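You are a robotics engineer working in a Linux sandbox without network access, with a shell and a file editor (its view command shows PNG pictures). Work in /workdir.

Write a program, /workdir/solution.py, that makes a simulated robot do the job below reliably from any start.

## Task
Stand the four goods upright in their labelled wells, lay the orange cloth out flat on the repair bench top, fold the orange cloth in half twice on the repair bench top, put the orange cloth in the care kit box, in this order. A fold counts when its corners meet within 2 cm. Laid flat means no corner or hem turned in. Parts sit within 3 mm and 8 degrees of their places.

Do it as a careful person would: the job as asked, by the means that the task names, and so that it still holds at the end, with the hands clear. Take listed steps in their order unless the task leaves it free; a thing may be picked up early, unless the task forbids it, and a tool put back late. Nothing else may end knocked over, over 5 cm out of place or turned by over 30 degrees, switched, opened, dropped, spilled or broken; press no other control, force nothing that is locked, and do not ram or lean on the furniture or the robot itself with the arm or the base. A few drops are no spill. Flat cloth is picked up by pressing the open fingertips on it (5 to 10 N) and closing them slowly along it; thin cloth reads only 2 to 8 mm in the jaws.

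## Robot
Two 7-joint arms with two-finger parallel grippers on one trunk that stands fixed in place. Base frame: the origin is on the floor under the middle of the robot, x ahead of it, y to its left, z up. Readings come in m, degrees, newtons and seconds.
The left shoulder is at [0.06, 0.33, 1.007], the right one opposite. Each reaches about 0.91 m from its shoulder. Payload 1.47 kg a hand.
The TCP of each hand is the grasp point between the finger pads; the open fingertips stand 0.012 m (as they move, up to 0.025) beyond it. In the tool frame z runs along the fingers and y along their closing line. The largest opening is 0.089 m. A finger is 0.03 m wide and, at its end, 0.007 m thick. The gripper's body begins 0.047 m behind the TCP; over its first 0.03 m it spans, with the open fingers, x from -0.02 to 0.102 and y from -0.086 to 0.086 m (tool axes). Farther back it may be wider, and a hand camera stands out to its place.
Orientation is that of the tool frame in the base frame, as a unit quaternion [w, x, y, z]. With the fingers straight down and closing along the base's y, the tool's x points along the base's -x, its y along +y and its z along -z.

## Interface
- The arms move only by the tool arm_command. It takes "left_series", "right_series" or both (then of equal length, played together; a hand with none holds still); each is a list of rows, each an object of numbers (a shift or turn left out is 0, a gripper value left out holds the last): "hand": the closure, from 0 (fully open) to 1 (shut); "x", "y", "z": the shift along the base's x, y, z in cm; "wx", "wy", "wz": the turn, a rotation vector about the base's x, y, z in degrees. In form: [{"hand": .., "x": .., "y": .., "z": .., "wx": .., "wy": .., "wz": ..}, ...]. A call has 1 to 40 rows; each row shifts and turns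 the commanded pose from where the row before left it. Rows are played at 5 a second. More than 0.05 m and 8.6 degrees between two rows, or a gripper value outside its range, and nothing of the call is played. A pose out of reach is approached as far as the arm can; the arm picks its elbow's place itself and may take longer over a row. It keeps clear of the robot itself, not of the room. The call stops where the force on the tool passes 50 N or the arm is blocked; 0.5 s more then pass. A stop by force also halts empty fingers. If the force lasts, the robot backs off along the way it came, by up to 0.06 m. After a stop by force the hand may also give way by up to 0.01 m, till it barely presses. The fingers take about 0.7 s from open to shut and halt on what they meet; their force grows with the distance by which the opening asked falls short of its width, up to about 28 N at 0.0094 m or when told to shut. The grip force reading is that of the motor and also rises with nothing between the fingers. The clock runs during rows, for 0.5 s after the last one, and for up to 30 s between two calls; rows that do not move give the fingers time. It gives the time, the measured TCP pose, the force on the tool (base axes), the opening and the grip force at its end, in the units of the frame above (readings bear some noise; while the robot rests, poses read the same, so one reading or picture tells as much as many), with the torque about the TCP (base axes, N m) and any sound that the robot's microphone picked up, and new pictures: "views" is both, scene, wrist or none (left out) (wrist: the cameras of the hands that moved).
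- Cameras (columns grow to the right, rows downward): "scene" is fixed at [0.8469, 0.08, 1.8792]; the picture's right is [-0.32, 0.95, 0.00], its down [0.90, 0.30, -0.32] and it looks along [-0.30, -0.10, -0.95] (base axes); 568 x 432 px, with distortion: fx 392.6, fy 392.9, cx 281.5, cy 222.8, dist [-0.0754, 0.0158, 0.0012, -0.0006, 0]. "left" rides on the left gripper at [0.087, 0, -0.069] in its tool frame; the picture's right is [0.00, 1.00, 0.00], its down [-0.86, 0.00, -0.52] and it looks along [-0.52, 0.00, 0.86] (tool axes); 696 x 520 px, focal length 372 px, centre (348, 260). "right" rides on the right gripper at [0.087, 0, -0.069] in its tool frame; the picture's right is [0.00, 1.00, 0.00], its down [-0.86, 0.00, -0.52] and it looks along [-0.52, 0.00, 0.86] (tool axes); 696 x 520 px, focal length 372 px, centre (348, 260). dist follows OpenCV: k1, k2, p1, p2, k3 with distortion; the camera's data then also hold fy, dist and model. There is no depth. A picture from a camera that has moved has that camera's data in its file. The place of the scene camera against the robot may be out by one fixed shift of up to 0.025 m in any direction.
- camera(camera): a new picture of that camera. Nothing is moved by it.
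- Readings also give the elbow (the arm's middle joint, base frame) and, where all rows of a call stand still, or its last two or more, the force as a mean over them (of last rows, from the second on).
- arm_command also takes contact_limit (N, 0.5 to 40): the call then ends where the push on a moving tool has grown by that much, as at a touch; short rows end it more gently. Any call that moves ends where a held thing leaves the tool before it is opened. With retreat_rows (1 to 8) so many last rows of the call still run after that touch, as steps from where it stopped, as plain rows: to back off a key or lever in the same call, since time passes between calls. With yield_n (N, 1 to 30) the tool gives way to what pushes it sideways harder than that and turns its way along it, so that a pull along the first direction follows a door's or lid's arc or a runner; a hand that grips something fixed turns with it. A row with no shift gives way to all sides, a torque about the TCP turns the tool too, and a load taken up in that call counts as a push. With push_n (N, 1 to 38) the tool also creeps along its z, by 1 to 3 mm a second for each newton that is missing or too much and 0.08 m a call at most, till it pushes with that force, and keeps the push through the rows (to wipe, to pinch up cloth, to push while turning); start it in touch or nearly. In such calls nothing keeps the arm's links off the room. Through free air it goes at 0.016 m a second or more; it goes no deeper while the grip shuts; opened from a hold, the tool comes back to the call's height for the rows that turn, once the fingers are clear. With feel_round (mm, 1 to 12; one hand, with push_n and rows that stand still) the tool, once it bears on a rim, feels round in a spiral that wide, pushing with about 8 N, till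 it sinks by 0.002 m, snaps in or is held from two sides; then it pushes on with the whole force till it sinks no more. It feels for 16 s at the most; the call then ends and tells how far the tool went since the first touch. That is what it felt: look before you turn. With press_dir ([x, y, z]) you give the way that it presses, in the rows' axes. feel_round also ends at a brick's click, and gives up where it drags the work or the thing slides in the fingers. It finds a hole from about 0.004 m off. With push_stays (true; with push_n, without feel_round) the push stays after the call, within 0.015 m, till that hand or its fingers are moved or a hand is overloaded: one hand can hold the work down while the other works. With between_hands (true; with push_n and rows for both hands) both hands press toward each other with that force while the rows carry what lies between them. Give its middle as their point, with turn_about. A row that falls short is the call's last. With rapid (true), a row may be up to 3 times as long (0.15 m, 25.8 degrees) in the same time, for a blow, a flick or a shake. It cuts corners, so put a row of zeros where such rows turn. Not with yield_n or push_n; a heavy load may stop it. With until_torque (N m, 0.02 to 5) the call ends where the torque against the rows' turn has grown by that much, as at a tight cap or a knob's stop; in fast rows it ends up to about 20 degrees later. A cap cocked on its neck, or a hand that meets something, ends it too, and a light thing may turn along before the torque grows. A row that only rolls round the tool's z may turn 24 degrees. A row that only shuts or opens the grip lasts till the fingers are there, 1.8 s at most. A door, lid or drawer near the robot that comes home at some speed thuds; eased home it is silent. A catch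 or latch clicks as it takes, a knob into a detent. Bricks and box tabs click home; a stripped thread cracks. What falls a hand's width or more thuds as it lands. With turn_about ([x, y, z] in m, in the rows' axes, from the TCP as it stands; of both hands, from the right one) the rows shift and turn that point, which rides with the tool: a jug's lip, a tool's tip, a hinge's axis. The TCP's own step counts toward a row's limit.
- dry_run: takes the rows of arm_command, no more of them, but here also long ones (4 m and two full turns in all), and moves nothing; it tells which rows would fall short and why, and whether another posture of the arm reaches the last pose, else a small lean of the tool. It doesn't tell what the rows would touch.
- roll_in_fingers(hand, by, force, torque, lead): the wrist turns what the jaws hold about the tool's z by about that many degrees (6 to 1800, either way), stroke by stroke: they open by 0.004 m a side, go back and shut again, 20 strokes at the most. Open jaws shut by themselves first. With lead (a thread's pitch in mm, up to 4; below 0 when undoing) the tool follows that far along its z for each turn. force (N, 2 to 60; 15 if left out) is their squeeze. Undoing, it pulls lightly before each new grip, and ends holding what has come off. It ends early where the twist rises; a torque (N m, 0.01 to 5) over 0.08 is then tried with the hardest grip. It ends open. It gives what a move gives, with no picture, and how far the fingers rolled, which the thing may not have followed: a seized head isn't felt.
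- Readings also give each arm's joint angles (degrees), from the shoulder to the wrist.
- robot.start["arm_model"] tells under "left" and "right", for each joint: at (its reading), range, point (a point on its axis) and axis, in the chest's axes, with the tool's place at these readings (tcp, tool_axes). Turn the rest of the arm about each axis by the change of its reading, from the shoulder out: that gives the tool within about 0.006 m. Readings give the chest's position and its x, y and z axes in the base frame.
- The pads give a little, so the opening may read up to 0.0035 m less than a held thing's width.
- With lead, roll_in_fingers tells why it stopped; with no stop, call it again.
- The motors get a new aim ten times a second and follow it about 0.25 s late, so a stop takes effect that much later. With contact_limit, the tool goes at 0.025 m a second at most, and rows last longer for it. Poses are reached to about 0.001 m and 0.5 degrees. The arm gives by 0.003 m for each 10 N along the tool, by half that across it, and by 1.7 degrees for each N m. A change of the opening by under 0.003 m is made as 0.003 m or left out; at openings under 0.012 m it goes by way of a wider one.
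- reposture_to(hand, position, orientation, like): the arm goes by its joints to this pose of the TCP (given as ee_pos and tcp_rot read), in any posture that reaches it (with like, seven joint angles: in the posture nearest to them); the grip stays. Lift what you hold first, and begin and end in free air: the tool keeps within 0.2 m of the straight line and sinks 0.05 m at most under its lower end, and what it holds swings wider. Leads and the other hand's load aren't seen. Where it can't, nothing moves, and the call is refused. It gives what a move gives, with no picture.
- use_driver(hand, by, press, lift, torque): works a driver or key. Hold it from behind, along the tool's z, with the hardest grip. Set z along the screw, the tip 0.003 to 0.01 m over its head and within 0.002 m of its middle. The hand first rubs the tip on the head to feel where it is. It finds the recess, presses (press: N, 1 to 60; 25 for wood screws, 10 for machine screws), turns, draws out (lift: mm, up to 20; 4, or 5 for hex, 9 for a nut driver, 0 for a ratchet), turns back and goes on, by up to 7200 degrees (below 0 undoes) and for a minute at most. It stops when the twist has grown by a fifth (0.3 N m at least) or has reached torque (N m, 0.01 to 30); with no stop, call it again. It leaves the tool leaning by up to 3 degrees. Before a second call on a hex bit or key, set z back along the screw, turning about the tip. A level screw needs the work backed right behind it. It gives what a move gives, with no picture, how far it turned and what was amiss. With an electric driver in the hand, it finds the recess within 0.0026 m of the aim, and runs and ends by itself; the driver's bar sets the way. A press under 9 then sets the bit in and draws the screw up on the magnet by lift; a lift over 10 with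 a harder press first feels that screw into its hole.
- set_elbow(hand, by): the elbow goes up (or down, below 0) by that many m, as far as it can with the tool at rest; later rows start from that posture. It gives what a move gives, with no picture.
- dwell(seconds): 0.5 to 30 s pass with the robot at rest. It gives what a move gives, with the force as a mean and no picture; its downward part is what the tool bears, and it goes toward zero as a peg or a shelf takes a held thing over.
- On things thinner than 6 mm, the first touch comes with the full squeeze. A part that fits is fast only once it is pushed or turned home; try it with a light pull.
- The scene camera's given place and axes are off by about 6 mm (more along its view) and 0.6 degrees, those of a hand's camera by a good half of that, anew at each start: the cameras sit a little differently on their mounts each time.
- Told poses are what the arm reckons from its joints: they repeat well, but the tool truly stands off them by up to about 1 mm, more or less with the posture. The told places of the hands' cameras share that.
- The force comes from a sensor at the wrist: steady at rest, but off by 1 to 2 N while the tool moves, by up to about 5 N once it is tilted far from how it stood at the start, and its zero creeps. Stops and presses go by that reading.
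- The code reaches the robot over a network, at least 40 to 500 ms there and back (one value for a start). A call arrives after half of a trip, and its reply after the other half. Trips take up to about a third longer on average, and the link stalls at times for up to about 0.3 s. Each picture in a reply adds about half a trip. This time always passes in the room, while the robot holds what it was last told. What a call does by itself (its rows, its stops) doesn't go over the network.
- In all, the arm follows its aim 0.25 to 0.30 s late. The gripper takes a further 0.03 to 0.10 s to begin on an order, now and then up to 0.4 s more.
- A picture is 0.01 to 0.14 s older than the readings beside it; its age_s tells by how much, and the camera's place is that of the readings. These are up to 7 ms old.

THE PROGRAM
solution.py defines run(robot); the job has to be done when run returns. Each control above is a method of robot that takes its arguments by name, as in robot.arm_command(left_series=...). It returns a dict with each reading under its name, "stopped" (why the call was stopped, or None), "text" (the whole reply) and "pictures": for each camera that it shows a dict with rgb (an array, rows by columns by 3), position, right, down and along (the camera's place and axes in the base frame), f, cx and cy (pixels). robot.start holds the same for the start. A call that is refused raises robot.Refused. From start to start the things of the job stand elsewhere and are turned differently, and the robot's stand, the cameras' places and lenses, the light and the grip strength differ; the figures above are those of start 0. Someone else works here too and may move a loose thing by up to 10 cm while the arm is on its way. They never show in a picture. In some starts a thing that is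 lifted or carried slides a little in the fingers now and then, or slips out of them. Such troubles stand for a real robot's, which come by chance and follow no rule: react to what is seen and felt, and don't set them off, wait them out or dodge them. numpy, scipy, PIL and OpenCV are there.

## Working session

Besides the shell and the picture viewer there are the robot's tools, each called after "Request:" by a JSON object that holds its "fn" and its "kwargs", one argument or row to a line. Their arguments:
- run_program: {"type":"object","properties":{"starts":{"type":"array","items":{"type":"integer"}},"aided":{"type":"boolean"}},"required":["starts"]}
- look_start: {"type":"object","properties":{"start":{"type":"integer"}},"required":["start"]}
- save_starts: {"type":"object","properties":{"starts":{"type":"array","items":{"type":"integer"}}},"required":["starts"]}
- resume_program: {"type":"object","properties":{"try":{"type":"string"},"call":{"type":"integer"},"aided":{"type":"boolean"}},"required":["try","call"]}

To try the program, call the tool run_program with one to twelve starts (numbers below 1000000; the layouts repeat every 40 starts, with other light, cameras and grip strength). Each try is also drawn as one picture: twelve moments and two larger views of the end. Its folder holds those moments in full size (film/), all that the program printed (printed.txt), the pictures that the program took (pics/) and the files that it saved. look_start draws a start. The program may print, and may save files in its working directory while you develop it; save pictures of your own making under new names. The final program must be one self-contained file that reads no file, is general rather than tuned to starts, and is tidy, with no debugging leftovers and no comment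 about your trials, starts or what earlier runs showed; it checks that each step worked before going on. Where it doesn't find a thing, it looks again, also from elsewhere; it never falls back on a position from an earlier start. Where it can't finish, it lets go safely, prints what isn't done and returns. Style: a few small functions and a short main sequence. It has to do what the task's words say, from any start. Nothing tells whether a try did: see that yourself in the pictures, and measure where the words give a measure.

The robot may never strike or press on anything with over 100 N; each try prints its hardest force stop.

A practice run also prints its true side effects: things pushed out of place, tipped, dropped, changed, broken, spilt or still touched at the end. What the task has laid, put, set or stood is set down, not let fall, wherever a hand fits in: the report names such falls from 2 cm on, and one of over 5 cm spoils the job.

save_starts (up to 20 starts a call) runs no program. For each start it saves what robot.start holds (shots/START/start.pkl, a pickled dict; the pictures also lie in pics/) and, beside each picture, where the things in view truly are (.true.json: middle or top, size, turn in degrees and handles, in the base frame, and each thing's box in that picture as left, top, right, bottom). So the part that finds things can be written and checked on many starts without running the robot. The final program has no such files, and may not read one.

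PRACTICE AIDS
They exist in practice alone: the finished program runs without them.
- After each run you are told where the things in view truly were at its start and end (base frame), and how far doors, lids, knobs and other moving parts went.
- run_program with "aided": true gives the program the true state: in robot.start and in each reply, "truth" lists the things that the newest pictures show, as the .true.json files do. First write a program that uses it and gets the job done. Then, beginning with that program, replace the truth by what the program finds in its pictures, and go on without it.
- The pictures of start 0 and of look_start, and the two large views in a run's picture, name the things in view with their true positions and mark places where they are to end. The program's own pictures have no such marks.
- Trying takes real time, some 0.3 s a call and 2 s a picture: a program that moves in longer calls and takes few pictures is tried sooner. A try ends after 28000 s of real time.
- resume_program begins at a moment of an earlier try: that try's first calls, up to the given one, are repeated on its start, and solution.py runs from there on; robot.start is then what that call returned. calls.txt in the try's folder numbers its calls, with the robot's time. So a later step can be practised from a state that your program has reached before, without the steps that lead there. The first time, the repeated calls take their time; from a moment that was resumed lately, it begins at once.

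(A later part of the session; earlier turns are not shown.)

View /workdir/v/m.png

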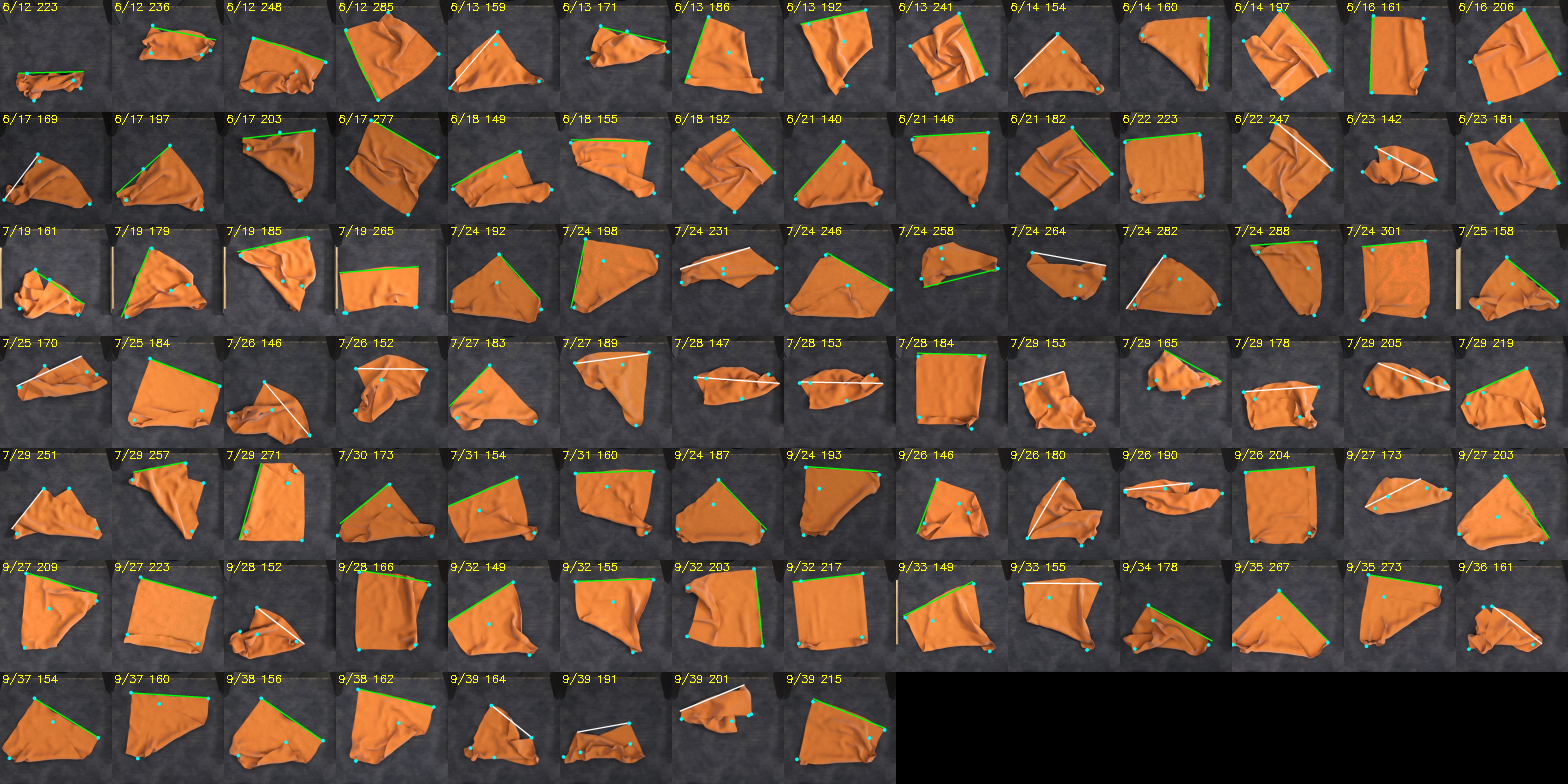

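```bash
cd /workdir && cat b.sh && wc -l src/*.py dev/t6.py && cat src/core.py src/main.py dev/t6.py
```

```text
#!/bin/sh
cd /workdir && python3 build.py src/core.py src/see.py src/goods.py src/cloth.py src/main.py "$@"
  558 src/cloth.py
  300 src/core.py
  279 src/goods.py
   43 src/main.py
  173 src/see.py
    7 dev/t6.py
 1360 total
from contextlib import suppress
from itertools import product

import cv2
import numpy as np
from scipy.ndimage import map_coordinates
from scipy.optimize import least_squares
from scipy.spatial.transform import Rotation as Rot

HANDS = ('left', 'right')
OTHER = {'left': 'right', 'right': 'left'}
SIGN = {'left': 1, 'right': -1}
UP = np.array([0.0, 0.0, 1.0])
FINGERS_DOWN = np.diag([1.0, -1.0, -1.0])
OPEN = 0.089        # largest opening of the jaws
TIP = 0.025         # from the TCP to the ends of the nearly shut fingers
BENCH_Z = 0.76
FRONT, BACK = 0.475, 0.87   # the edges of the bench top


class Trouble(Exception):
    """A step did not go as planned."""


# ---------------------------------------------------------------- geometry

def unit(v):
    return np.asarray(v, float) / max(np.linalg.norm(v), 1e-9)


def wrap(degrees, period=360):
    return (degrees + period / 2) % period - period / 2


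def bearing(v):
    return float(np.degrees(np.arctan2(v[1], v[0])))


def heading(degrees):
    return np.array([np.cos(np.radians(degrees)), np.sin(np.radians(degrees))])


def above(xy, height):
    return np.array([xy[0], xy[1], BENCH_Z + height])


def turn(rotvec):
    return cv2.Rodrigues(np.radians(np.array(rotvec, float)))[0]


def fingertip(opening):
    """How far the fingertips stand beyond the TCP."""
    return np.sqrt(0.055 ** 2 - (opening / 2 - 0.009) ** 2) - 0.03


def climb(score, start, steps, halvings):
    """Coordinate search for the highest score; returns it with its parameters."""
    best, place = score(start), np.array(start, float)
    for size in 0.5 ** np.arange(halvings + 1):
        before = -np.inf
        while best > before:
            before = best
            for step in size * np.r_[steps, -steps]:
                while (value := score(place + step)) > best:
                    best, place = value, place + step
    return best, place


def attitude(yaw, lean=(0.0, 0.0)):
    """Tool axes: camera on the side `yaw`, fingers swung from straight down toward the level vector `lean`."""
    return turn([lean[1], -lean[0], 0]) @ turn(UP * yaw) @ FINGERS_DOWN


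def yaw_and_lean(axes):
    lean = unit(axes[:2, 2]) * np.degrees(np.arccos(np.clip(-axes[2, 2], -1, 1)))
    return bearing(turn([-lean[1], lean[0], 0]) @ axes[:, 0]), lean


# ---------------------------------------------------------------- pictures

def project(pic, points):
    d = np.asarray(points, float) - pic['position']
    depth = np.maximum(d @ pic['along'], 1e-3)
    x, y = d @ pic['right'] / depth, d @ pic['down'] / depth
    if 'dist' in pic:
        k1, k2, p1, p2, k3 = pic['dist']
        r = x * x + y * y
        s = 1 + r * (k1 + r * (k2 + r * k3))
        x, y = x * s + 2 * p1 * x * y + p2 * (r + 2 * x * x), y * s + p1 * (r + 2 * y * y) + 2 * p2 * x * y
    return np.stack([pic['cx'] + pic['f'] * x, pic['cy'] + pic.get('fy', pic['f']) * y], -1)


def remounted(pic, error):
    """The picture with its camera shifted along its own axes and rolled about its view."""
    axes = np.array([pic['right'], pic['down'], pic['along']]).T
    right, down, _ = (axes @ turn(UP * error[3])).T
    return dict(pic, position=pic['position'] + axes @ error[:3], right=right, down=down)


class Plan:
    """A picture redrawn as a map of a level plane; rows run along x, columns along y."""

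    def __init__(self, pic, low, high, height=0.0, step=0.001):
        self.low, self.step = np.array(low, float), step
        x, y = np.meshgrid(np.arange(low[0], high[0], step), np.arange(low[1], high[1], step), indexing='ij')
        self.uv = project(pic, np.stack([x, y, np.full_like(x, BENCH_Z + height)], -1)).astype(np.float32)
        self.rgb = self.redraw(pic['rgb'])

    def redraw(self, image):
        return cv2.remap(image, self.uv[..., 0], self.uv[..., 1], cv2.INTER_LINEAR)

    def place(self, pixels):
        return self.low + np.asarray(pixels, float)[..., ::-1] * self.step


def balanced(pic):
    """The picture without its colour cast, judged by the dark grey of the bench top."""
    seen = Plan(pic, (0.5, -0.6), (0.85, 0.7), step=0.005).rgb.reshape(-1, 3).astype(float)
    seen = seen[seen.min(1) > 15]
    if len(seen) < 500:
        return pic['rgb']
    grey = seen[seen.max(1) <= np.percentile(seen.max(1), 30)]
    gain = np.clip([1.015, 1, 1.09] / np.median(grey / grey[:, 1:2], 0), 0.88, 1.12)
    return np.clip(pic['rgb'] * np.where(pic['rgb'] < 250, gain, 1), 0, 255).astype(np.uint8)


def colour_mask(rgb, name):
    """Where the picture has that colour. Glare shifts warm hues to yellow, but keeps their ratio of blue to green."""
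    rgb = cv2.GaussianBlur(rgb.astype(np.float32) / 255, (0, 0), 0.7)
    hue, saturation, value = cv2.split(cv2.cvtColor(rgb, cv2.COLOR_RGB2HSV))
    pale, glare = rgb[..., 2] / (rgb[..., 1] + 1e-6), value > 0.95
    amid_orange = cv2.blur(np.float32((abs(hue - 22) < 14) & (saturation > 0.47)), (61, 61)) > 0.05
    low, high, test = {
        'orange': (8, 31 + 31 * glare, np.where(glare, pale < 0.66, (saturation > 0.47) & (value > 0.2))),
        'yellow': (43, 66, pale < np.where(amid_orange, 0.4, 0.58)),
        'wood': (30, 62, (pale > 0.62) & (saturation > 0.13) & (value > 0.35)),
        'red': (-14, 14, saturation > 0.4),
        'green': (100, 170, saturation > 0.3),
        'blue': (178, 226, (saturation > 0.42) & (value > 0.22))}[name]
    return (((hue - low) % 360 < high - low) & (value > 0.14) & test).astype(np.uint8)


def disc(size):
    return cv2.getStructuringElement(cv2.MORPH_ELLIPSE, (size, size))


def outlines(mask):
    found = cv2.findContours(mask, cv2.RETR_EXTERNAL, cv2.CHAIN_APPROX_NONE)[0]
    return [c[:, 0] for c in sorted(found, key=cv2.contourArea, reverse=True)]


def area(polygon):
    return cv2.contourArea(np.asarray(polygon, np.float32))


# ---------------------------------------------------------------- arms

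class Rig:
    """The robot with its newest readings, moved by absolute poses."""

    def __init__(self, robot):
        self.robot, self.last = robot, robot.start
        chest = np.array(robot.start['chest position'])
        self.shoulder = {h: chest + robot.start['arm_model'][h]['point'][0] for h in HANDS}
        self.rest = {h: (self.shoulder[h] + [0.35, 0.13 * SIGN[h], 0.05], attitude(0, (5, 0))) for h in HANDS}
        self.mount = {h: np.zeros(4) for h in HANDS}
        self.closure = dict.fromkeys(HANDS, 0)

    def pose(self, hand):
        w, x, y, z = self.last[hand + '_tcp_rot']
        return np.array(self.last[hand + '_ee_pos']), Rot.from_quat([x, y, z, w]).as_matrix()

    def tip(self, hand):
        position, axes = self.pose(hand)
        return position + TIP * axes[:, 2]

    def yaw(self, hand):
        return self.unwound(hand, *self.pose(hand))[3]

    def twist(self, hand):
        return np.abs(self.last[hand + '_joint angles'][:5:2]).max()

    def opening(self, hand):
        return self.last[hand + '_opening']

    def holds(self, hand):
        return self.closure[hand] == 1 and self.opening(hand) > 0.0005

    def force(self, hand):
        return np.array(self.last[hand + '_ft_force'])

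    def azimuth(self, hand, point):
        return bearing(np.asarray(point)[:2] - self.shoulder[hand][:2])

    def stretch(self, hand, position, axes):
        """How far the arm is extended in this pose; 1 is straight."""
        wrist = position - 0.247 * axes[:, 2] - self.shoulder[hand]
        along = wrist @ axes[:, 2]
        return np.hypot(along, np.linalg.norm(wrist - along * axes[:, 2]) - 0.076) / 0.649

    def reaching(self, hand, tip, yaw, lean=(0.0, 0.0), limit=0.97):
        """The pose with the fingertips at `tip`, leaning outward no more than the arm's reach demands."""
        outward = heading(self.azimuth(hand, tip))
        for extra in range(62):
            axes = attitude(yaw, np.asarray(lean) + extra * outward)
            position = tip - TIP * axes[:, 2]
            if self.stretch(hand, position, axes) < limit:
                break
        return position, axes

    def unwound(self, hand, position, axes):
        """A pose as x, y, z, yaw, lean; between two of these the last joint never crosses its stop."""
        yaw, lean = yaw_and_lean(axes)
        ahead = self.azimuth(hand, position - 0.247 * axes[:, 2])
        return np.r_[position, ahead + wrap(yaw - ahead), lean]

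    def command(self, series, **options):
        self.last = self.robot.arm_command(**{h + '_series': rows for h, rows in series.items()}, **options)
        self.closure.update({h: row['hand'] for h, rows in series.items() for row in rows if 'hand' in row})
        trace(self, series, options)  #D
        return self.last['stopped']

    def rows(self, paths, step):
        """Rows that take each hand through its poses, all hands in step, easing in and out."""
        knots = {h: np.array([self.unwound(h, *p) for p in [self.pose(h), *poses]]) for h, poses in paths.items()}
        legs = np.array([np.diff(k, axis=0) for k in knots.values()])
        cost = np.maximum(np.linalg.norm(legs[..., :3], axis=2) / step,
                          np.linalg.norm(legs[..., 3:], axis=2) / 7.0).max(0) + 1e-6
        marks = np.r_[0, np.cumsum(cost)]
        pace = np.r_[0.3, 0.7, np.ones(int(np.ceil(marks[-1] - 2))), 0.7, 0.3] if marks[-1] > 1 else np.ones(2)
        times = np.r_[0, np.cumsum(pace)] / pace.sum() * marks[-1]
        series = {}
        for hand, k in knots.items():
            way = np.stack([np.interp(times, marks, column) for column in k.T], 1)
            axes = Rot.from_matrix([attitude(w[3], w[4:]) for w in way])
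            steps = np.c_[100 * np.diff(way[:, :3], axis=0), (axes[1:] * axes[:-1].inv()).as_rotvec(degrees=True)]
            series[hand] = steps
        parts = np.ceil(np.max([np.linalg.norm(s[:, 3:], axis=1) for s in series.values()], 0) / 8.5 + 1e-9).astype(int)
        return {h: [dict(zip(('x', 'y', 'z', 'wx', 'wy', 'wz'), map(float, row)))
                    for row in np.repeat(s / parts[:, None], parts, 0)] for h, s in series.items()}

    def move(self, paths, step=0.045, opening=None, slack=0.012, **options):
        """Takes each hand in `paths` through its list of poses; tells whether a touch that was asked for ended it."""
        series = self.rows(paths, step)
        if opening is not None:
            for rows in series.values():
                rows[0]['hand'] = closure(opening)
        for first in range(0, max(map(len, series.values())), 40):
            stopped = self.command({h: rows[first:first + 40] for h, rows in series.items()}, **options)
            if stopped and 'as was asked' in stopped:
                return True
            if stopped:
                raise Trouble(stopped)
        if any(np.linalg.norm(self.pose(h)[0] - poses[-1][0]) > slack for h, poses in paths.items()):
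            raise Trouble('a pose is out of reach')
        return False

    def view(self, hand, xy, height, yaw, lean=0, opening=OPEN):
        """A picture with the fingertips at a height over a place, leaning toward the camera's side."""
        self.park(OTHER[hand])
        self.move({hand: [self.reaching(hand, above(xy, height), yaw, lean * heading(yaw))]}, opening=opening, slack=0.1)
        return self.picture(hand)

    def raised(self, hand, pose, height):
        """The pose with its fingertips at least that high."""
        tip = pose[0] + TIP * pose[1][:, 2]
        return self.reaching(hand, above(tip, max(height, tip[2] - BENCH_Z)), *yaw_and_lean(pose[1]))

    def shift(self, hand, by, **options):
        position, axes = self.pose(hand)
        return self.move({hand: [(position + by, axes)]}, **options)

    def park(self, *hands):
        away = [h for h in hands if np.linalg.norm(self.pose(h)[0] - self.rest[h][0]) > 0.01]
        if away:
            self.move({h: [self.raised(h, self.pose(h), 0.14), self.rest[h]] for h in away}, slack=np.inf)
        for hand in away:
            if self.twist(hand) > 45:
                self.untwist(hand)

    def untwist(self, hand):
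        """Goes to the rest pose with the camera on the far side and the joints in the middle of their range."""
        position, axes = self.rest[hand]
        x, y, z, w = Rot.from_matrix(axes).as_quat()
        with suppress(self.robot.Refused):
            self.last = self.robot.reposture_to(hand=hand, position=position.tolist(), orientation=[w, x, y, z],
                                                like=[0, -17, 0, 125, 0, 55, 0])
        log('untwist', hand, self.last[hand + '_joint angles'])  #D

    def grip(self, hands, opening, rows=3):
        self.command({h: [{'hand': closure(opening)}] + [{}] * (rows - 1) for h in hands})

    def picture(self, hand):
        pic = dict(self.robot.camera(camera=hand)['pictures'][hand])
        return remounted(dict(pic, rgb=balanced(pic)), self.mount[hand])


def closure(opening):
    return float(np.clip(1 - opening / OPEN, 0, 1))

# ---------------------------------------------------------------- the job

def let_go_safely(rig):
    """Lowers whatever the hands hold till it rests on something, opens them and takes them clear."""
    holding = [h for h in HANDS if rig.holds(h)]
    with suppress(Trouble, rig.robot.Refused):
        if np.linalg.norm(apart := rig.tip('left') - rig.tip('right')) < 0.2:
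            rig.move({h: [(rig.pose(h)[0] + 0.03 * SIGN[h] * unit(apart * (1, 1, 0)), rig.pose(h)[1])] for h in HANDS}, slack=np.inf)
        if holding:
            rig.move({h: [rig.reaching(h, above(rig.tip(h), 0.02), *yaw_and_lean(rig.pose(h)[1]))] for h in holding}, contact_limit=3)
    for hand in HANDS:
        with suppress(Trouble, rig.robot.Refused):
            if rig.closure[hand] == 1 or rig.tip(hand)[2] < BENCH_Z + 0.12:
                release(rig, hand, 0.014 if rig.opening(hand) > 0.006 else 0.05)
    with suppress(Trouble, rig.robot.Refused):
        rig.park(*HANDS)


def persist(step, tries, rig, *arguments):
    """Runs a step, and again with the hands freed if it goes wrong; tells whether it worked."""
    for _ in range(tries):
        try:
            step(rig, *arguments)
            return True
        except (Trouble, rig.robot.Refused) as trouble:
            log('TROUBLE', step.__name__, trouble)  #D
            reason = trouble
            let_go_safely(rig)
    print(f"Not done: {step.__name__.replace('_', ' ')} ({reason})")
    return False


def run(robot):
    robot = Counted(robot)  #D
    rig, bench = Rig(robot), Bench()
    for hand in HANDS:
        rig.untwist(hand)
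    done = (persist(check_cameras, 2, rig, bench) and persist(stand_goods, 6, rig, bench)
            and persist(move_stand_aside, 3, rig, bench) and persist(fold_and_pack_cloth, P['tries'], rig, bench))
    if bench.stand_home is not None:
        persist(put_stand_back, 3, rig, bench)
    let_go_safely(rig)
    print('The goods and the folded cloth are in the box.' if done else 'Not done: the cloth is not packed.')
_run = run
def run(robot):
    P.update(moves=11, tries=1)
    try:
        _run(robot)
    except Exception as e:
        import traceback; log(traceback.format_exc()[-900:])
```

```bash
cd /workdir && sed -n 1,420p src/cloth.py
```

```text
# ---------------------------------------------------------------- the stand

def look_for_stand(rig, bench):
    """The (x, y, yaw) of the empty stand's small middle holder; the yaw points to the board's right or far end."""
    for dy in (-0.53, -0.65, -0.4):
        plan = Plan(rig.view('right', (0.62, bench.box[1] + dy), 0.3, 0, 28), (FRONT + 0.01, -0.75), (BACK - 0.02, 0.2), 0.006, 0.002)
        mask = cv2.morphologyEx(cv2.morphologyEx(colour_mask(plan.rgb, 'wood'), cv2.MORPH_OPEN, disc(3)), cv2.MORPH_CLOSE, disc(7))
        for outline in outlines(mask)[:3]:
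            corners = cv2.boxPoints(cv2.minAreaRect(np.float32(plan.place(outline))))
            short, long = sorted(np.diff(corners[:3], axis=0), key=np.linalg.norm)
            log('stand', corners.mean(0), np.linalg.norm([short, long], axis=1), bearing(long), (tr('stand') or {}).get('centre'))  #D
            if np.allclose(np.linalg.norm([short, long], axis=1), (0.09, 0.25), atol=0.015):
                yaw = wrap(bearing(long) + 50, 180) - 50
                return np.r_[corners.mean(0) + 0.018 * heading(yaw), yaw]
    raise Trouble('the stand is not in view')


def move_stand(rig, start, end):
    def pose(place, height):
        return fingertip_pose(rig, 'right', place[:2], height, place[2]) or rig.reaching('right', above(place, height), place[2])
    rig.move({'right': [pose(start, 0.04)]}, opening=0.06)
    rig.move({'right': [pose(start, 0.009)]}, contact_limit=5)
    rig.grip(['right'], 0, 2)
    log('stand grip', rig.opening('right'), rig.tip('right'))  #D
    if not 0.01 < rig.opening('right') < 0.045:
        raise Trouble('the fingers missed the stand')
    rig.move({'right': [pose(start, 0.014), pose(end, 0.014)]}, step=0.015)
    rig.move({'right': [pose(end, 0.008)]}, contact_limit=4)
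    release(rig, 'right', 0.03)


def move_stand_aside(rig, bench):
    """Turns the stand end-on within the length of bench that it took up, to make room for the cloth."""
    place = look_for_stand(rig, bench)
    if bench.stand_home is None or abs(place[2] - bench.stand_home[2]) < 5:
        bench.stand_home = place
    aside = bench.stand_home[1] - 0.06
    move_stand(rig, place, (0.66, aside, 0))
    low, high = aside + 0.045 + 0.22, bench.box[1] - BOX[1] - 0.22
    bench.lane = np.clip(0, low, high) if low < high else (low + high) / 2


def put_stand_back(rig, bench):
    move_stand(rig, look_for_stand(rig, bench), bench.stand_home)
    if not np.allclose(look_for_stand(rig, bench), bench.stand_home, 0, (0.02, 0.02, 10)):
        raise Trouble('the stand is not in its place')


# ---------------------------------------------------------------- seeing the cloth

SIDE = 0.29         # side of the square cloth
INSET = 0.021       # from a side of the cloth to the middle of a pad that grips its corner
OVERHANG = (0.023, 0.024, 0.033)    # how far it juts over the bench's edge to be gripped flat, by its number of folds


def look_at_cloth(rig, bench):
    """The cloth's outline on the bench as seen from straight above: anticlockwise, a point a mm."""
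    spots = [bench.lane, bench.box[1], bench.lane - 0.25]
    for count, y in enumerate(spots):
        plan = Plan(rig.view('left' if y > 0 else 'right', (0.62, y), 0.35, 0, 28), (0.4, y - 0.35), (0.93, y + 0.35), 0.002)
        mask = cv2.morphologyEx(colour_mask(plan.rgb, 'orange'), cv2.MORPH_CLOSE, disc(15))
        found = [o for o in outlines(cv2.morphologyEx(mask, cv2.MORPH_OPEN, disc(3))) if plan.place(o.mean(0))[0] < BACK]
        if found and area(found[0]) > 3000:
            outline = resampled(plan.place(found[0]))
            if abs(outline[:, 1] - y).max() < 0.2 or abs(outline[:, 1].mean() - y) < 0.04 or count > 3:
                snap('cloth', plan, [c.point for c in corners_of(outline) if c.score > 0.01], [], rig, outline)  #D
                bench.plan = plan
                return outline
            spots.insert(count + 1, outline[:, 1].mean())
    raise Trouble('the cloth is not in view')


def resampled(outline):
    if cv2.contourArea(outline.astype(np.float32), True) < 0:
        outline = outline[::-1]
    outline = np.mean([np.roll(outline, k, 0) for k in (-1, 0, 1)], 0)
    closed = np.r_[outline, outline[:1]]
    length = np.r_[0, np.cumsum(np.linalg.norm(np.diff(closed, axis=0), axis=1))]
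    return np.stack([np.interp(np.arange(0, length[-1], 0.001), length, c) for c in closed.T], 1)


def straight_run(outline, start, way):
    """The end of the straight stretch of the outline that begins at index `start`."""
    points = outline[(start + way * np.arange(min(340, len(outline) // 2))) % len(outline)] - outline[start]
    for n in range(12, len(points), 2):
        along = unit(points[n])
        if np.abs(points[:n] @ [-along[1], along[0]]).max() > 0.003 + 0.00003 * n:
            break
    return outline[start] + points[n - 4]


class Corner:
    """A sharp point of the outline, with the straight edges that leave it anticlockwise and clockwise."""

    def __init__(self, outline, index):
        self.point = outline[index]
        self.ends = [straight_run(outline, index, way) for way in (1, -1)]
        self.lengths = [np.linalg.norm(end - self.point) for end in self.ends]
        self.edges = [unit(outline[(index + way * int(np.clip(1000 * n, 15, 50))) % len(outline)]
                           - outline[(index + way * 4) % len(outline)]) for way, n in zip((1, -1), self.lengths)]
        self.angle = (bearing(self.edges[1]) - bearing(self.edges[0])) % 360
        self.inward = heading(bearing(self.edges[0]) + self.angle / 2)
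        self.score = (min(min(self.lengths), 0.1) + 0.3 * min(max(self.lengths), 0.1)) * np.exp(-((self.angle - 88) / 25) ** 2)


def corners_of(outline):
    ahead, behind = np.roll(outline, -10, 0) - outline, outline - np.roll(outline, 10, 0)
    bend = wrap(np.degrees(np.arctan2(ahead[:, 1], ahead[:, 0]) - np.arctan2(behind[:, 1], behind[:, 0])))
    peak = np.max([np.roll(bend, k) for k in range(-12, 13)], 0)
    return [Corner(outline, i) for i in np.flatnonzero((bend >= peak) & (bend > min(30, bend.max() - 1)))]


def tips_of(outline):
    """The indices of the four tips of a roughly oblong outline, anticlockwise from the near left one."""
    box = cv2.boxPoints(cv2.minAreaRect(np.float32(outline)))
    ways = [unit(unit(box[k] - box[k - 1]) + unit(box[k] - box[k - 3])) for k in range(4)]
    return [np.argmax(outline @ way) for way in sorted(ways, key=lambda w: (bearing(w) - 90) % 360)]


def quadrilateral(outline):
    """Where the lines of the four sides meet, in the order of the tips."""
    tips, lines = tips_of(outline), []
    for start, end in zip(tips, np.roll(tips, -1)):
        length = (end - start) % len(outline)
        side = np.roll(outline, -start, 0)[length // 10:length - length // 10 + 2]
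        dx, dy, x, y = cv2.fitLine(np.float32(1000 * side), cv2.DIST_HUBER, 0, 0.01, 0.001).ravel()
        lines.append(np.cross((x / 1000, y / 1000, 1), (dx, dy, 0)))
    corners = np.cross(np.roll(lines, 1, 0), lines)
    return corners[:, :2] / (corners[:, 2:] + 1e-6)


def sides(quad):
    return np.linalg.norm(np.roll(quad, -1, 0) - quad, axis=1)


def missing_tips(outline):
    """How far the outline stays behind each corner of its quadrilateral."""
    return np.array([((corner - outline) @ unit(corner - outline.mean(0))).min() for corner in quadrilateral(outline)])


def has_shape(outline, folds, missing=0.018):
    """Whether the outline is that of the flat cloth folded so often, with no more than so much missing of a tip."""
    quad, size = quadrilateral(outline), SIDE * np.array([[1, 1], [0.5, 1], [0.5, 0.5]][folds])
    excess = np.sort((sides(quad)[:2] + sides(quad)[2:]) / 2) - size
    skewed = np.r_[sides(quad)[:2] - sides(quad)[2:], np.ptp(np.linalg.norm(quad[:2] - quad[2:], axis=1))]
    log('shape', folds, area(outline) / size.prod(), np.round(1000 * excess), np.round(1000 * skewed), np.round(1000 * missing_tips(outline)))  #D
    return abs(excess - 0.004).max() < 0.01 and abs(skewed).max() < 0.022 and missing_tips(outline).max() < missing


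def falls_short(plan, outline):
    """Whether the edge of the top layer shows across the far half of the folded cloth."""
    corners = np.sort(np.int32((quadrilateral(outline) - plan.low) / plan.step), 0)
    shade = cv2.GaussianBlur(np.log1p(np.float32(plan.rgb[..., 1])), (0, 0), 1.3)
    shade = shade[corners[2, 0] - 75:corners[2, 0] - 17, corners[1, 1] + 15:corners[2, 1] - 15]
    log('short', (np.abs(shade[2:] - shade[:-2]).max(0) > 0.05).mean())  #D
    return (np.abs(shade[2:] - shade[:-2]).max(0) > 0.05).mean() > 0.5


# ---------------------------------------------------------------- fingertips on the cloth

def fingertip_pose(rig, hand, spot, height, yaw):
    """Both fingertips at one height over `spot`: if the reach demands a lean, it is about their closing line."""
    way = heading(yaw) * np.sign(heading(yaw) @ heading(rig.azimuth(hand, spot)))
    for lean in range(33):
        axes = attitude(yaw, lean * way)
        position = above(spot, height + 0.014 * np.sin(np.radians(lean))) - TIP * axes[:, 2]
        if rig.stretch(hand, position, axes) < 0.97:
            return position, axes
    return None


def aim(rig, bench, hand, middle, outward, travel, opening):
    """(pose, direction) for jaws in line with `outward`, or as near it as the reach and the room allow, that will travel so far."""
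    ahead = rig.azimuth(hand, middle)
    for askew, liked in product((0, 15, -15, 30, -30, 45, -45), (75 * SIGN[hand], -60 * SIGN[hand])):
        way = heading(bearing(outward) + askew)
        yaw = ahead + liked + wrap(bearing(way) + 90 - ahead - liked, 180)
        ends = sorted([middle, middle + travel * outward], key=lambda p: np.linalg.norm(p - rig.shoulder[hand][:2]))
        if pose := fingertip_pose(rig, hand, ends[1], 0.002, yaw):
            poses = [(pose[0] + np.r_[spot - ends[1], 0], pose[1]) for spot in (middle, *ends)]
            if all(clearance(p, opening, bench.obstacles()) > 0.01 for p in poses):
                return poses[0], way
    return None


def aim_pinch(rig, bench, hand, point, inward):
    return aim(rig, bench, hand, point + 0.019 * inward, -inward, -0.04, 0.054)


def touch_down(rig, poses, opening):
    poses = {h: lifted(pose, fingertip(opening) - TIP) for h, pose in poses.items()}
    rig.move({h: [rig.raised(h, pose, 0.06), lifted(pose, 0.02)] for h, pose in poses.items()}, opening=opening)
    rig.move({h: [pose] for h, pose in poses.items()}, contact_limit=8)


def work_jaws(rig, ways, widths, **options):
    """Takes the jaws through these widths such that only the finger toward each hand's way moves."""
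    series = {}
    for hand, way in ways.items():
        _, across, along = rig.pose(hand)[1].T
        rows = series[hand] = [{} for _ in range(len(widths) + 2)]
        for k, (was, width) in enumerate(zip(widths, widths[1:])):
            shift = (width - was) / 2 * across * np.sign(across[:2] @ way) - (fingertip(width) - fingertip(was)) * along
            rows[k + 2].update(zip('xyz', map(float, 100 * shift)))
            rows[k + 3].update(hand=closure(width), wz=0.3 * (-1) ** k)
    rig.command(series, **options)


def rise(rig, hands, height=0.06):
    rig.move({h: [rig.raised(h, rig.pose(h), height)] for h in hands}, step=0.03)


def let_go(rig, hands):
    rig.grip(hands, 0.04)
    rise(rig, hands, 0.1)


def pinch(rig, aims):
    """Presses the open fingertips on the cloth and sweeps the outer one in; a hand that misses tries farther in."""
    if not all(aims.values()):
        raise Trouble('the cloth is out of reach')
    rig.park(*(h for h in HANDS if h not in aims))
    for deeper in (0, 0.012):
        touch_down(rig, {h: (position - np.r_[deeper * way, 0], axes) for h, ((position, axes), way) in aims.items()}, 0.054)
        work_jaws(rig, {h: way for h, (_, way) in aims.items()}, np.r_[np.linspace(0.054, 0.012, 5), 0], push_n=7)
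        log_cloth(rig, 'pinched', aims)  #D
        aims = {h: aims[h] for h in aims if not 0.001 < rig.opening(h) < 0.02}
        if not aims:
            return
        let_go(rig, list(aims))
    raise Trouble('the fingers do not catch the cloth')


def slide(rig, start, end, twist, span=0):
    """Moves and turns the whole cloth under the open fingertips of one hand, or under both hands `span` apart."""
    parts = np.linspace(0, 1, int(np.clip(max(np.linalg.norm(end - start) / 0.012, abs(twist) / 4), 3, 36)))
    poses, series = {}, {}
    for hand in HANDS if span else ['left' if start[1] + end[1] > 0 else 'right']:
        track = np.array([start + part * (end - start) + SIGN[hand] * span / 2 * heading(90 + (part - 0.5) * twist) for part in parts])
        far = max(track, key=lambda spot: np.linalg.norm(spot - rig.shoulder[hand][:2]))
        if span:
            pose = rig.reaching(hand, above(far, 0.004), 80 * SIGN[hand] - twist / 2, (0, -10 * SIGN[hand]))
        elif not (pose := fingertip_pose(rig, hand, far, 0.003, rig.azimuth(hand, start) - twist + np.clip(twist, -130, 130))):
            raise Trouble('the cloth is out of reach')
        poses[hand] = pose[0] + np.r_[track[0] - far, 0], pose[1]
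        steps = np.diff(np.c_[100 * track, np.outer(twist * parts, -pose[1][:, 2] if span else UP)], axis=0)
        series[hand] = [{}] * 3 + [dict(zip(('x', 'y', 'wx', 'wy', 'wz'), map(float, step))) for step in steps] + [{}]
    rig.park(*(h for h in HANDS if h not in poses))
    touch_down(rig, poses, 0.03 if span else 0.065)
    rig.command(series, push_n=5)
    rise(rig, poses)


def turn_round(rig, bench, outline, y, span=0):
    """Turns the cloth's left side toward the robot."""
    quad = quadrilateral(outline)
    if span: log('MOVE', 'quarter')  #D
    slide(rig, quad.mean(0), np.array([FRONT + 0.03 + sides(quad)[0] / 2, y]), wrap(90 - bearing(quad[3] - quad[0])), span)
    return look_at_cloth(rig, bench)


# ---------------------------------------------------------------- holding the cloth by an edge

def draw_to_edge(rig, side, overhang, y):
    """Slides the cloth till the side with these ends (left, right) juts over the bench's edge."""
    ahead, width = bearing(side[0] - side[1]) - 90, np.linalg.norm(side[0] - side[1])
    slide(rig, np.mean(side, 0) + 0.075 * heading(ahead), np.array([FRONT - overhang + 0.075, y]), -wrap(ahead),
          np.clip(width - 0.11, 0.14, 0.18) * (width > 0.19))


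def edgewise(rig, hand, tip, forward, inward):
    """The pose with the pads parallel to the bench's edge, the fingers leaning forward and toward the other hand."""
    axes = turn([0, -forward, 0]) @ attitude(90 * SIGN[hand], (0, -inward * SIGN[hand]))
    return rig.reaching(hand, tip, *yaw_and_lean(axes))


def grip_overhang(rig, places):
    """Each hand brings its lower finger up under the jutting cloth at its y, shuts the upper one and lifts; tells whether all hold it.

    The strong inward lean on the way there and back takes the wrist round its straight position."""
    def poses(opening, *way):
        paths = {h: [edgewise(rig, h, above((FRONT + x, y), z), *leans) for x, z, *leans in way] for h, y in places.items()}
        return {h: [(p + SIGN[h] * opening / 2 * a[:, 1] + (TIP - fingertip(opening)) * a[:, 2], a) for p, a in path]
                for h, path in paths.items()}
    rig.park(*HANDS)
    rig.move(poses(0.08, (0, 0.11, 5, 42), (-0.05, 0.05, 35, 38), (-0.05, -0.033, 35, 24)), opening=0.08)
    rig.move(poses(0.08, (-0.004, -0.033, 35, 24), (-0.004, -0.01, 35, 24), (-0.006, 0.007, 35, 24)), step=0.012)
    log('scooped', *[rig.force(h) for h in places])  #D
    work_jaws(rig, dict.fromkeys(places, heading(0)), np.r_[np.linspace(0.08, 0.012, 5), 0])
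    log_cloth(rig, 'flat', places); log('q', [rig.force(h)[2] for h in places], [rig.last[h + '_joint angles'] for h in places])  #D
    if min(map(rig.opening, places)) < 0.001:
        log('TROUBLE missed')  #D
        rig.grip(places, 0.03)
        rig.move(poses(0.03, (-0.045, 0.03, 35, 38), (0, 0.11, 5, 42)), step=0.02)
        return False
    rig.move(poses(0, (0, 0.03, 32, 35), (0.015, 0.045, 10, 35)), step=0.02)
    return True


def lay_edge(rig, ends, inward):
    """Lets go of the upright edge and wipes it down forward with the near fingers; tells whether both hands still held it."""
    log_cloth(rig, 'landed', HANDS); log('q', [rig.last[h + '_joint angles'] for h in HANDS])  #D
    held = all(map(rig.holds, HANDS))
    rig.grip(HANDS, 0.02)
    rig.move({h: [edgewise(rig, h, above(end + (x, 0), z), -10, inward) for x, z in ((0.01, 0.017), (0.04, 0.017), (0.05, 0.1))]
              for h, end in zip(HANDS, ends)}, step=0.012)
    return held


# ---------------------------------------------------------------- laying the cloth flat

DRAPE = ((-0.05, 0.31), (-0.05, 0.21), (0.05, 0.07), (0.26, 0.035), (0.285, 0.018))    # (x from the bench's edge, height)


def is_free(bench, point):
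    return FRONT + 0.005 < point[0] < BACK - 0.02 and -0.2 < point[1] - bench.lane and point[1] < bench.box[1] - BOX[1] - 0.03


class Pair:
    """Two sharp points of the outline, scored by how much they look like the ends of one hem."""

    def __init__(self, outline, left, right):
        self.corners, self.points = (left, right), np.array([left.point, right.point])
        self.gap, self.skew = np.linalg.norm(left.point - right.point), wrap(bearing(left.point - right.point) - 90)
        depth, across = ((outline - right.point) @ turn(UP * self.skew)[:2, :2]).T
        self.is_near = depth.mean() > 0
        rim = [(depth * np.sign(depth.mean()))[abs(across - part * self.gap) < 0.005].min(initial=1) for part in np.linspace(0.1, 0.9, 9)]
        crooked = max(np.abs(rim).max(), min(depth.max(), -depth.min()))
        self.is_hem = self.is_near and crooked < 0.022 and 0.68 < self.gap / SIDE < 1.08 and max(left.score, right.score) > 0.05
        self.hem = self.points + np.outer((rim[-1], rim[0]), heading(self.skew))
        self.score = (left.score + right.score + (0.3 + 6 * max(left.score, right.score) / (1 + (crooked / 0.025) ** 2)) * min(self.gap, 0.28)
                      - 0.5 * crooked - 4 * area(outline) * (self.gap > 1.12 * SIDE) - abs(self.skew) * area(outline) / 100)

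    def aims(self, rig, bench):
        aims = {h: is_free(bench, c.point) and aim_pinch(rig, bench, h, c.point, c.inward) for h, c in zip(HANDS, self.corners)}
        if abs(self.skew) > 40 or not all(aims.values()):
            return None
        left, right = (position[:2] - 0.027 * way + np.outer((0, 0.03, 0.06), axes[:2, 0]) for (position, axes), way in aims.values())
        return aims if np.linalg.norm(left[:, None] - right, axis=2).min() > 0.125 else None


def pairs_of(outline, expected=None):
    """The pairs to lift the cloth by, best first: those that it lies beyond, but not the one that it was last laid down by."""
    pairs = [Pair(outline, a, b) for a, b in product(corners_of(outline), repeat=2) if np.linalg.norm(a.point - b.point) > 0.15]
    if area(outline) < 0.33 * SIDE ** 2:
        pairs = [p for p in pairs if abs(p.skew) < 90]
    else:
        pairs = [p for p in pairs if p.is_near and p.points[:, 0].min() < FRONT + 0.25 and (abs(p.skew) < 50 or area(outline) < 0.85 * SIDE ** 2)]
    return sorted(pairs, key=lambda p: (expected is not None and 5 * np.linalg.norm(p.points - expected, axis=1).clip(0.03).sum()) - p.score)


def pull_taut(rig, stage, gap):
    """Lifts the cloth and parts the hands till it begins to pull; returns their distance."""
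    slack = np.inf
    while True:
        rig.move(stage(gap, (0.125, 0.31)), step=0.03)
        if not all(map(rig.holds, HANDS)):
            raise Trouble('the cloth slipped out')
        pull = (rig.force('right')[1] - rig.force('left')[1]) / 2
        slack = min(slack + 0.1, pull)
        if pull - slack > 0.7 or gap > 1.3 * SIDE:
            log('taut', gap, pull - slack, rig.opening('left'), rig.opening('right'))  #D
            return gap - min(0.012, (pull - slack) / 300)
        gap += 0.012 if abs(gap - 0.84 * SIDE) < 0.04 else 0.02


def spread(rig, bench, pair):
    """Pinches up two points, pulls them apart and draws the cloth onto the bench over its edge, which opens what is tucked under."""
    def stage(gap, *way):
        return {h: [rig.reaching(h, above((FRONT + x, bench.lane - 0.02 + SIGN[h] * gap / 2), z), yaws[h], (0, -(5 + 25 * z) * SIGN[h]))
                    for x, z in way] for h in HANDS}
    pinch(rig, pair.aims(rig, bench))
    yaws = {h: rig.yaw(h) - pair.skew - wrap(bearing(c.inward) - pair.skew - 180 * (not pair.is_near)) for h, c in zip(HANDS, pair.corners)}
    yaws = {h: SIGN[h] * np.clip(SIGN[h] * yaw + 45, -20, 125) for h, yaw in yaws.items()}
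    gap = np.clip(0.9 * np.linalg.norm(rig.tip('left') - rig.tip('right')), 0.09, 0.78 * SIDE)
    rig.move({h: [rig.raised(h, rig.pose(h), 0.05), rig.reaching(h, above(rig.tip(h), 0.13), yaws[h], (0, -8 * SIGN[h]))] for h in HANDS}, step=0.03)
    rig.move(stage(pull_taut(rig, stage, gap), *DRAPE), step=0.025)
    let_go(rig, HANDS)


def turn_over(rig, bench, hem):
    """Takes a hem by its ends without creasing it and draws the cloth off the bench and on again."""
    def stage(gap, *way):
        return {h: [edgewise(rig, h, above((FRONT + x, y + SIGN[h] * gap / 2), z), -35 * x, 5) for x, z in way] for h in HANDS}
    y, gap = bench.lane - 0.03, np.linalg.norm(hem[0] - hem[1]) - 2 * INSET
    draw_to_edge(rig, hem, OVERHANG[0], y)
    if not grip_overhang(rig, {h: y + SIGN[h] * gap / 2 for h in HANDS}):
        raise Trouble('the fingers missed the edge of the cloth')
    if gap + 2 * INSET < 0.98 * SIDE:
        gap = pull_taut(rig, stage, gap - 0.015)
    rig.move(stage(gap, (0.05, 0.29), *DRAPE), step=0.025)
    lay_edge(rig, np.array([(FRONT + DRAPE[-1][0], y + SIGN[h] * gap / 2) for h in HANDS]), 5)


def trail(rig, bench, hand):
    """Lays what one hand holds along the middle of the free part of the bench."""
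    rig.grip([OTHER[hand]], OPEN)
    rise(rig, [hand], 0.3)
    rig.park(OTHER[hand])
    way = [((0.62, bench.lane - 0.15 * SIGN[hand]), 0.38), ((0.62, bench.lane + 0.15 * SIGN[hand]), 0.02)]
    rig.move({hand: [rig.reaching(hand, above(xy, height), 70 * SIGN[hand]) for xy, height in way]}, step=0.03)
    let_go(rig, [hand])


def drag_out(rig, bench, outline):
    """Lets the cloth hang from near its outermost point, which parts its layers, and lays it down anew."""
    middle = outline.mean(0)
    corners = sorted((c for c in corners_of(outline) if is_free(bench, c.point)), key=lambda c: -np.linalg.norm(c.point - middle))
    for point, inward in [(c.point + 0.03 * c.inward, c.inward) for c in corners] + [(middle, heading(90))]:
        hand = 'left' if point[1] > 0 else 'right'
        if aimed := aim_pinch(rig, bench, hand, point, inward):
            break
    pinch(rig, {hand: aimed})
    trail(rig, bench, hand)


def attempt(move, rig, bench, subject):
    """Returns the move if it went through; else a hand that still holds the cloth lays it down."""
    log('MOVE', move.__name__)  #D
    try:
```

```bash
cd /workdir && sed -n 420,900p src/cloth.py
```

```text
    try:
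        move(rig, bench, subject)
        return move
    except Trouble:
        import sys; log('TROUBLE', sys.exc_info()[1])  #D
        if holding := [h for h in HANDS if rig.holds(h)]:
            trail(rig, bench, holding[0])
    return None


def open_out(rig, bench, outline):
    """Turns the best pair toward the robot and lifts the cloth by it; returns the move that came of it."""
    pairs, start = pairs_of(outline), outline.mean(0)
    if pairs and is_free(bench, start) and (abs(pairs[0].skew) > 20 if pairs[0].is_hem else not pairs[0].aims(rig, bench)):
        turned = (np.r_[pairs[0].points, outline] - start) @ turn(UP * pairs[0].skew)[:2, :2]
        end = (0.65, bench.lane) - (turned.max(0) + turned.min(0)) / 2
        slide(rig, start, end, -pairs[0].skew)
        outline = look_at_cloth(rig, bench)
        pairs = pairs_of(outline, end + turned[:2])
    for pair in pairs:
        if pair.is_hem and abs(pair.skew) < 25:
            return attempt(turn_over, rig, bench, pair.hem)
        if pair.aims(rig, bench):
            return attempt(spread, rig, bench, pair)
    return attempt(drag_out, rig, bench, outline)


def is_open(bench, outline):
    """Whether the cloth lies in one layer but for narrow flaps, with a whole side toward the robot."""
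    quad = quadrilateral(outline)
    return (area(outline) > max(0.85 * SIDE ** 2, 0.92 * area(quad)) and missing_tips(outline)[:2].max() < 0.026
            and sides(quad)[0] > 0.85 * SIDE and is_free(bench, quad.mean(0) + (0, 0.1)))


def lay_flat(rig, bench, outline):
    """Opens the cloth out and turns it over by its hems till it is square and the creases of the pinches face up, into the folds.

    A flap along a side is first turned to the front or back, where that opens it."""
    move, sizes, turns = None, [0, 0], 0
    for _ in range(P['moves']):
        sizes.append(area(outline) / SIDE ** 2)
        if move is turn_over and is_open(bench, outline) and np.diff(sides(quadrilateral(outline)))[::2].sum() > 0.02:
            outline = turn_round(rig, bench, outline, bench.lane - 0.01, 0.18)
        if is_open(bench, outline):
            move = attempt(turn_over, rig, bench, quadrilateral(outline)[:2])
        elif sizes[-1] < sizes[-3] + 0.04:
            move, sizes = attempt(drag_out, rig, bench, outline), [0, 0]
        else:
            move = open_out(rig, bench, outline)
        turns = {turn_over: turns + 1, None: turns}.get(move, 0)
        outline = look_at_cloth(rig, bench)
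        if has_shape(outline, 0, min(0.011 + 0.001 * turns, 0.017)) and move is turn_over and turns not in (1, 3):
            bench.folds = 0
            return outline
    raise Trouble('the cloth does not come flat')


# ---------------------------------------------------------------- folding and packing the cloth

ARCH = ((0.4, 0.09), (0.6, 0.09), (0.92, 0.04), (1, 0.018))     # (part of the way, height) of a fold


def take_side(rig, bench, outline, y):
    """Slides the cloth till its near side juts over the edge and grips it there; returns its corners.

    What droops is reckoned from the far side, less a little for a tip that curls."""
    quad, overhang = quadrilateral(outline), OVERHANG[bench.folds]
    lengths = SIDE - np.clip(0.6 * missing_tips(outline)[:2] - 0.003, 0, 0.005)
    for slack in (0.006, 0.007, 0.01, 0.01):
        draw_to_edge(rig, quad[:2], overhang, y)
        outline = look_at_cloth(rig, bench)
        quad = quadrilateral(outline)
        places = {'left': quad[:2, 1].mean()}
        if bench.folds < 2:
            quad[:, 0] = outline[tips_of(outline), 0][[3, 2, 2, 3]] - (*lengths, 0, 0)
            places = {h: corner[1] - INSET * SIGN[h] for h, corner in zip(HANDS, quad)}
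        log('there', quad)  #D
        if abs(quad[:2, 0] - FRONT + overhang).max() < slack:
            if grip_overhang(rig, places):
                return quad
            overhang += 0.003
    raise Trouble('the edge of the cloth cannot be gripped')


def fold(rig, bench, outline):
    """Both hands take a short side by its ends and lay it on the other one."""
    y, inward = min(0, bench.lane - 0.04 + 0.06 * bench.folds), (5, 22)[bench.folds]
    if np.diff(sides(quadrilateral(outline)))[1] > 0.1:
        outline = turn_round(rig, bench, outline, y)
    quad = take_side(rig, bench, outline, y)
    starts = np.array([rig.tip(h)[:2] for h in HANDS])
    sideways = np.average(quad[:1:-1, 1] - quad[:2, 1], weights=(1, 1 - bench.folds))
    ends = np.c_[quad[:1:-1, 0] + quad[:2, 0] - FRONT - 0.003, starts[:, 1] + sideways]
    folds, bench.folds = bench.folds + 1, None
    rig.move({h: [edgewise(rig, h, above(start + part * (end - start), z), 10 - 20 * part, 35 + part * (inward - 35)) for part, z in ARCH]
              for h, start, end in zip(HANDS, starts, ends)}, step=0.02)
    held = lay_edge(rig, ends, inward)
    outline = look_at_cloth(rig, bench)
    if held and has_shape(outline, folds) and not falls_short(bench.plan, outline):
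        bench.folds = folds
    return outline


def pack(rig, bench, outline):
    """The left hand grips all four hems over the bench's edge and draws the cloth into the box over its side wall."""
    look_for_box(rig, bench)
    quad = take_side(rig, bench, turn_round(rig, bench, outline, bench.box[1] - 0.24), bench.box[1] - 0.24)
    middle, ready, yaw = quad.mean(0), in_box(bench.box, (-0.038, -0.22)), bench.box[2] - 90
    way = [(middle + part * (ready - middle) - (middle[0] - FRONT) * heading(part * yaw), 0.04, part) for part in (0.25, 0.5, 0.75, 1)]
    way += [(in_box(bench.box, (-0.038, y)), z, 1) for y, z in ((-0.13, 0.07), (-0.04, 0.06), (0.042, 0.028))]
    rig.move({'left': [rig.reaching('left', above(xy, z), 90 + part * (yaw - 14), 38 * heading(yaw - 20 * part)) for xy, z, part in way]},
             step=0.014)
    log_cloth(rig, 'at', ['left']); log('q', rig.last['left_joint angles'])  #D
    rig.grip(['left'], 0.02)
    rig.shift('left', -0.07 * rig.pose('left')[1][:, 2], step=0.015, slack=0.05)
    rise(rig, ['left'], 0.15)
    return look_at_cloth(rig, bench)


def is_packed(bench, outline):
    local = (outline - bench.box[:2]) @ turn(UP * bench.box[2])[:2, :2]
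    return np.abs(local - (-0.035, 0)).max() < 0.112


def fold_and_pack_cloth(rig, bench):
    """Goes on from what is seen after each step; a cloth that has lost its shape is laid flat again."""
    rig.rest = {h: rig.reaching(h, above((0.6, bench.lane + 0.33 * SIGN[h]), 0.3), 0) for h in HANDS}
    bench.clutter = np.zeros((0, 3))
    outline = look_at_cloth(rig, bench)
    for _ in range(12):
        in_shape = bench.folds is not None and has_shape(outline, bench.folds)
        if in_shape and bench.folds == 2 and is_packed(bench, outline):
            return
        if not in_shape or not is_free(bench, outline.mean(0)):
            if P['stop'] and _: return  #D
            bench.folds = None
        if bench.folds is not None: log('MOVE', ['fold', 'fold', 'pack'][bench.folds])  #D
        outline = {None: lay_flat, 0: fold, 1: fold, 2: pack}[bench.folds](rig, bench, outline)
    raise Trouble('the cloth does not come right')
```

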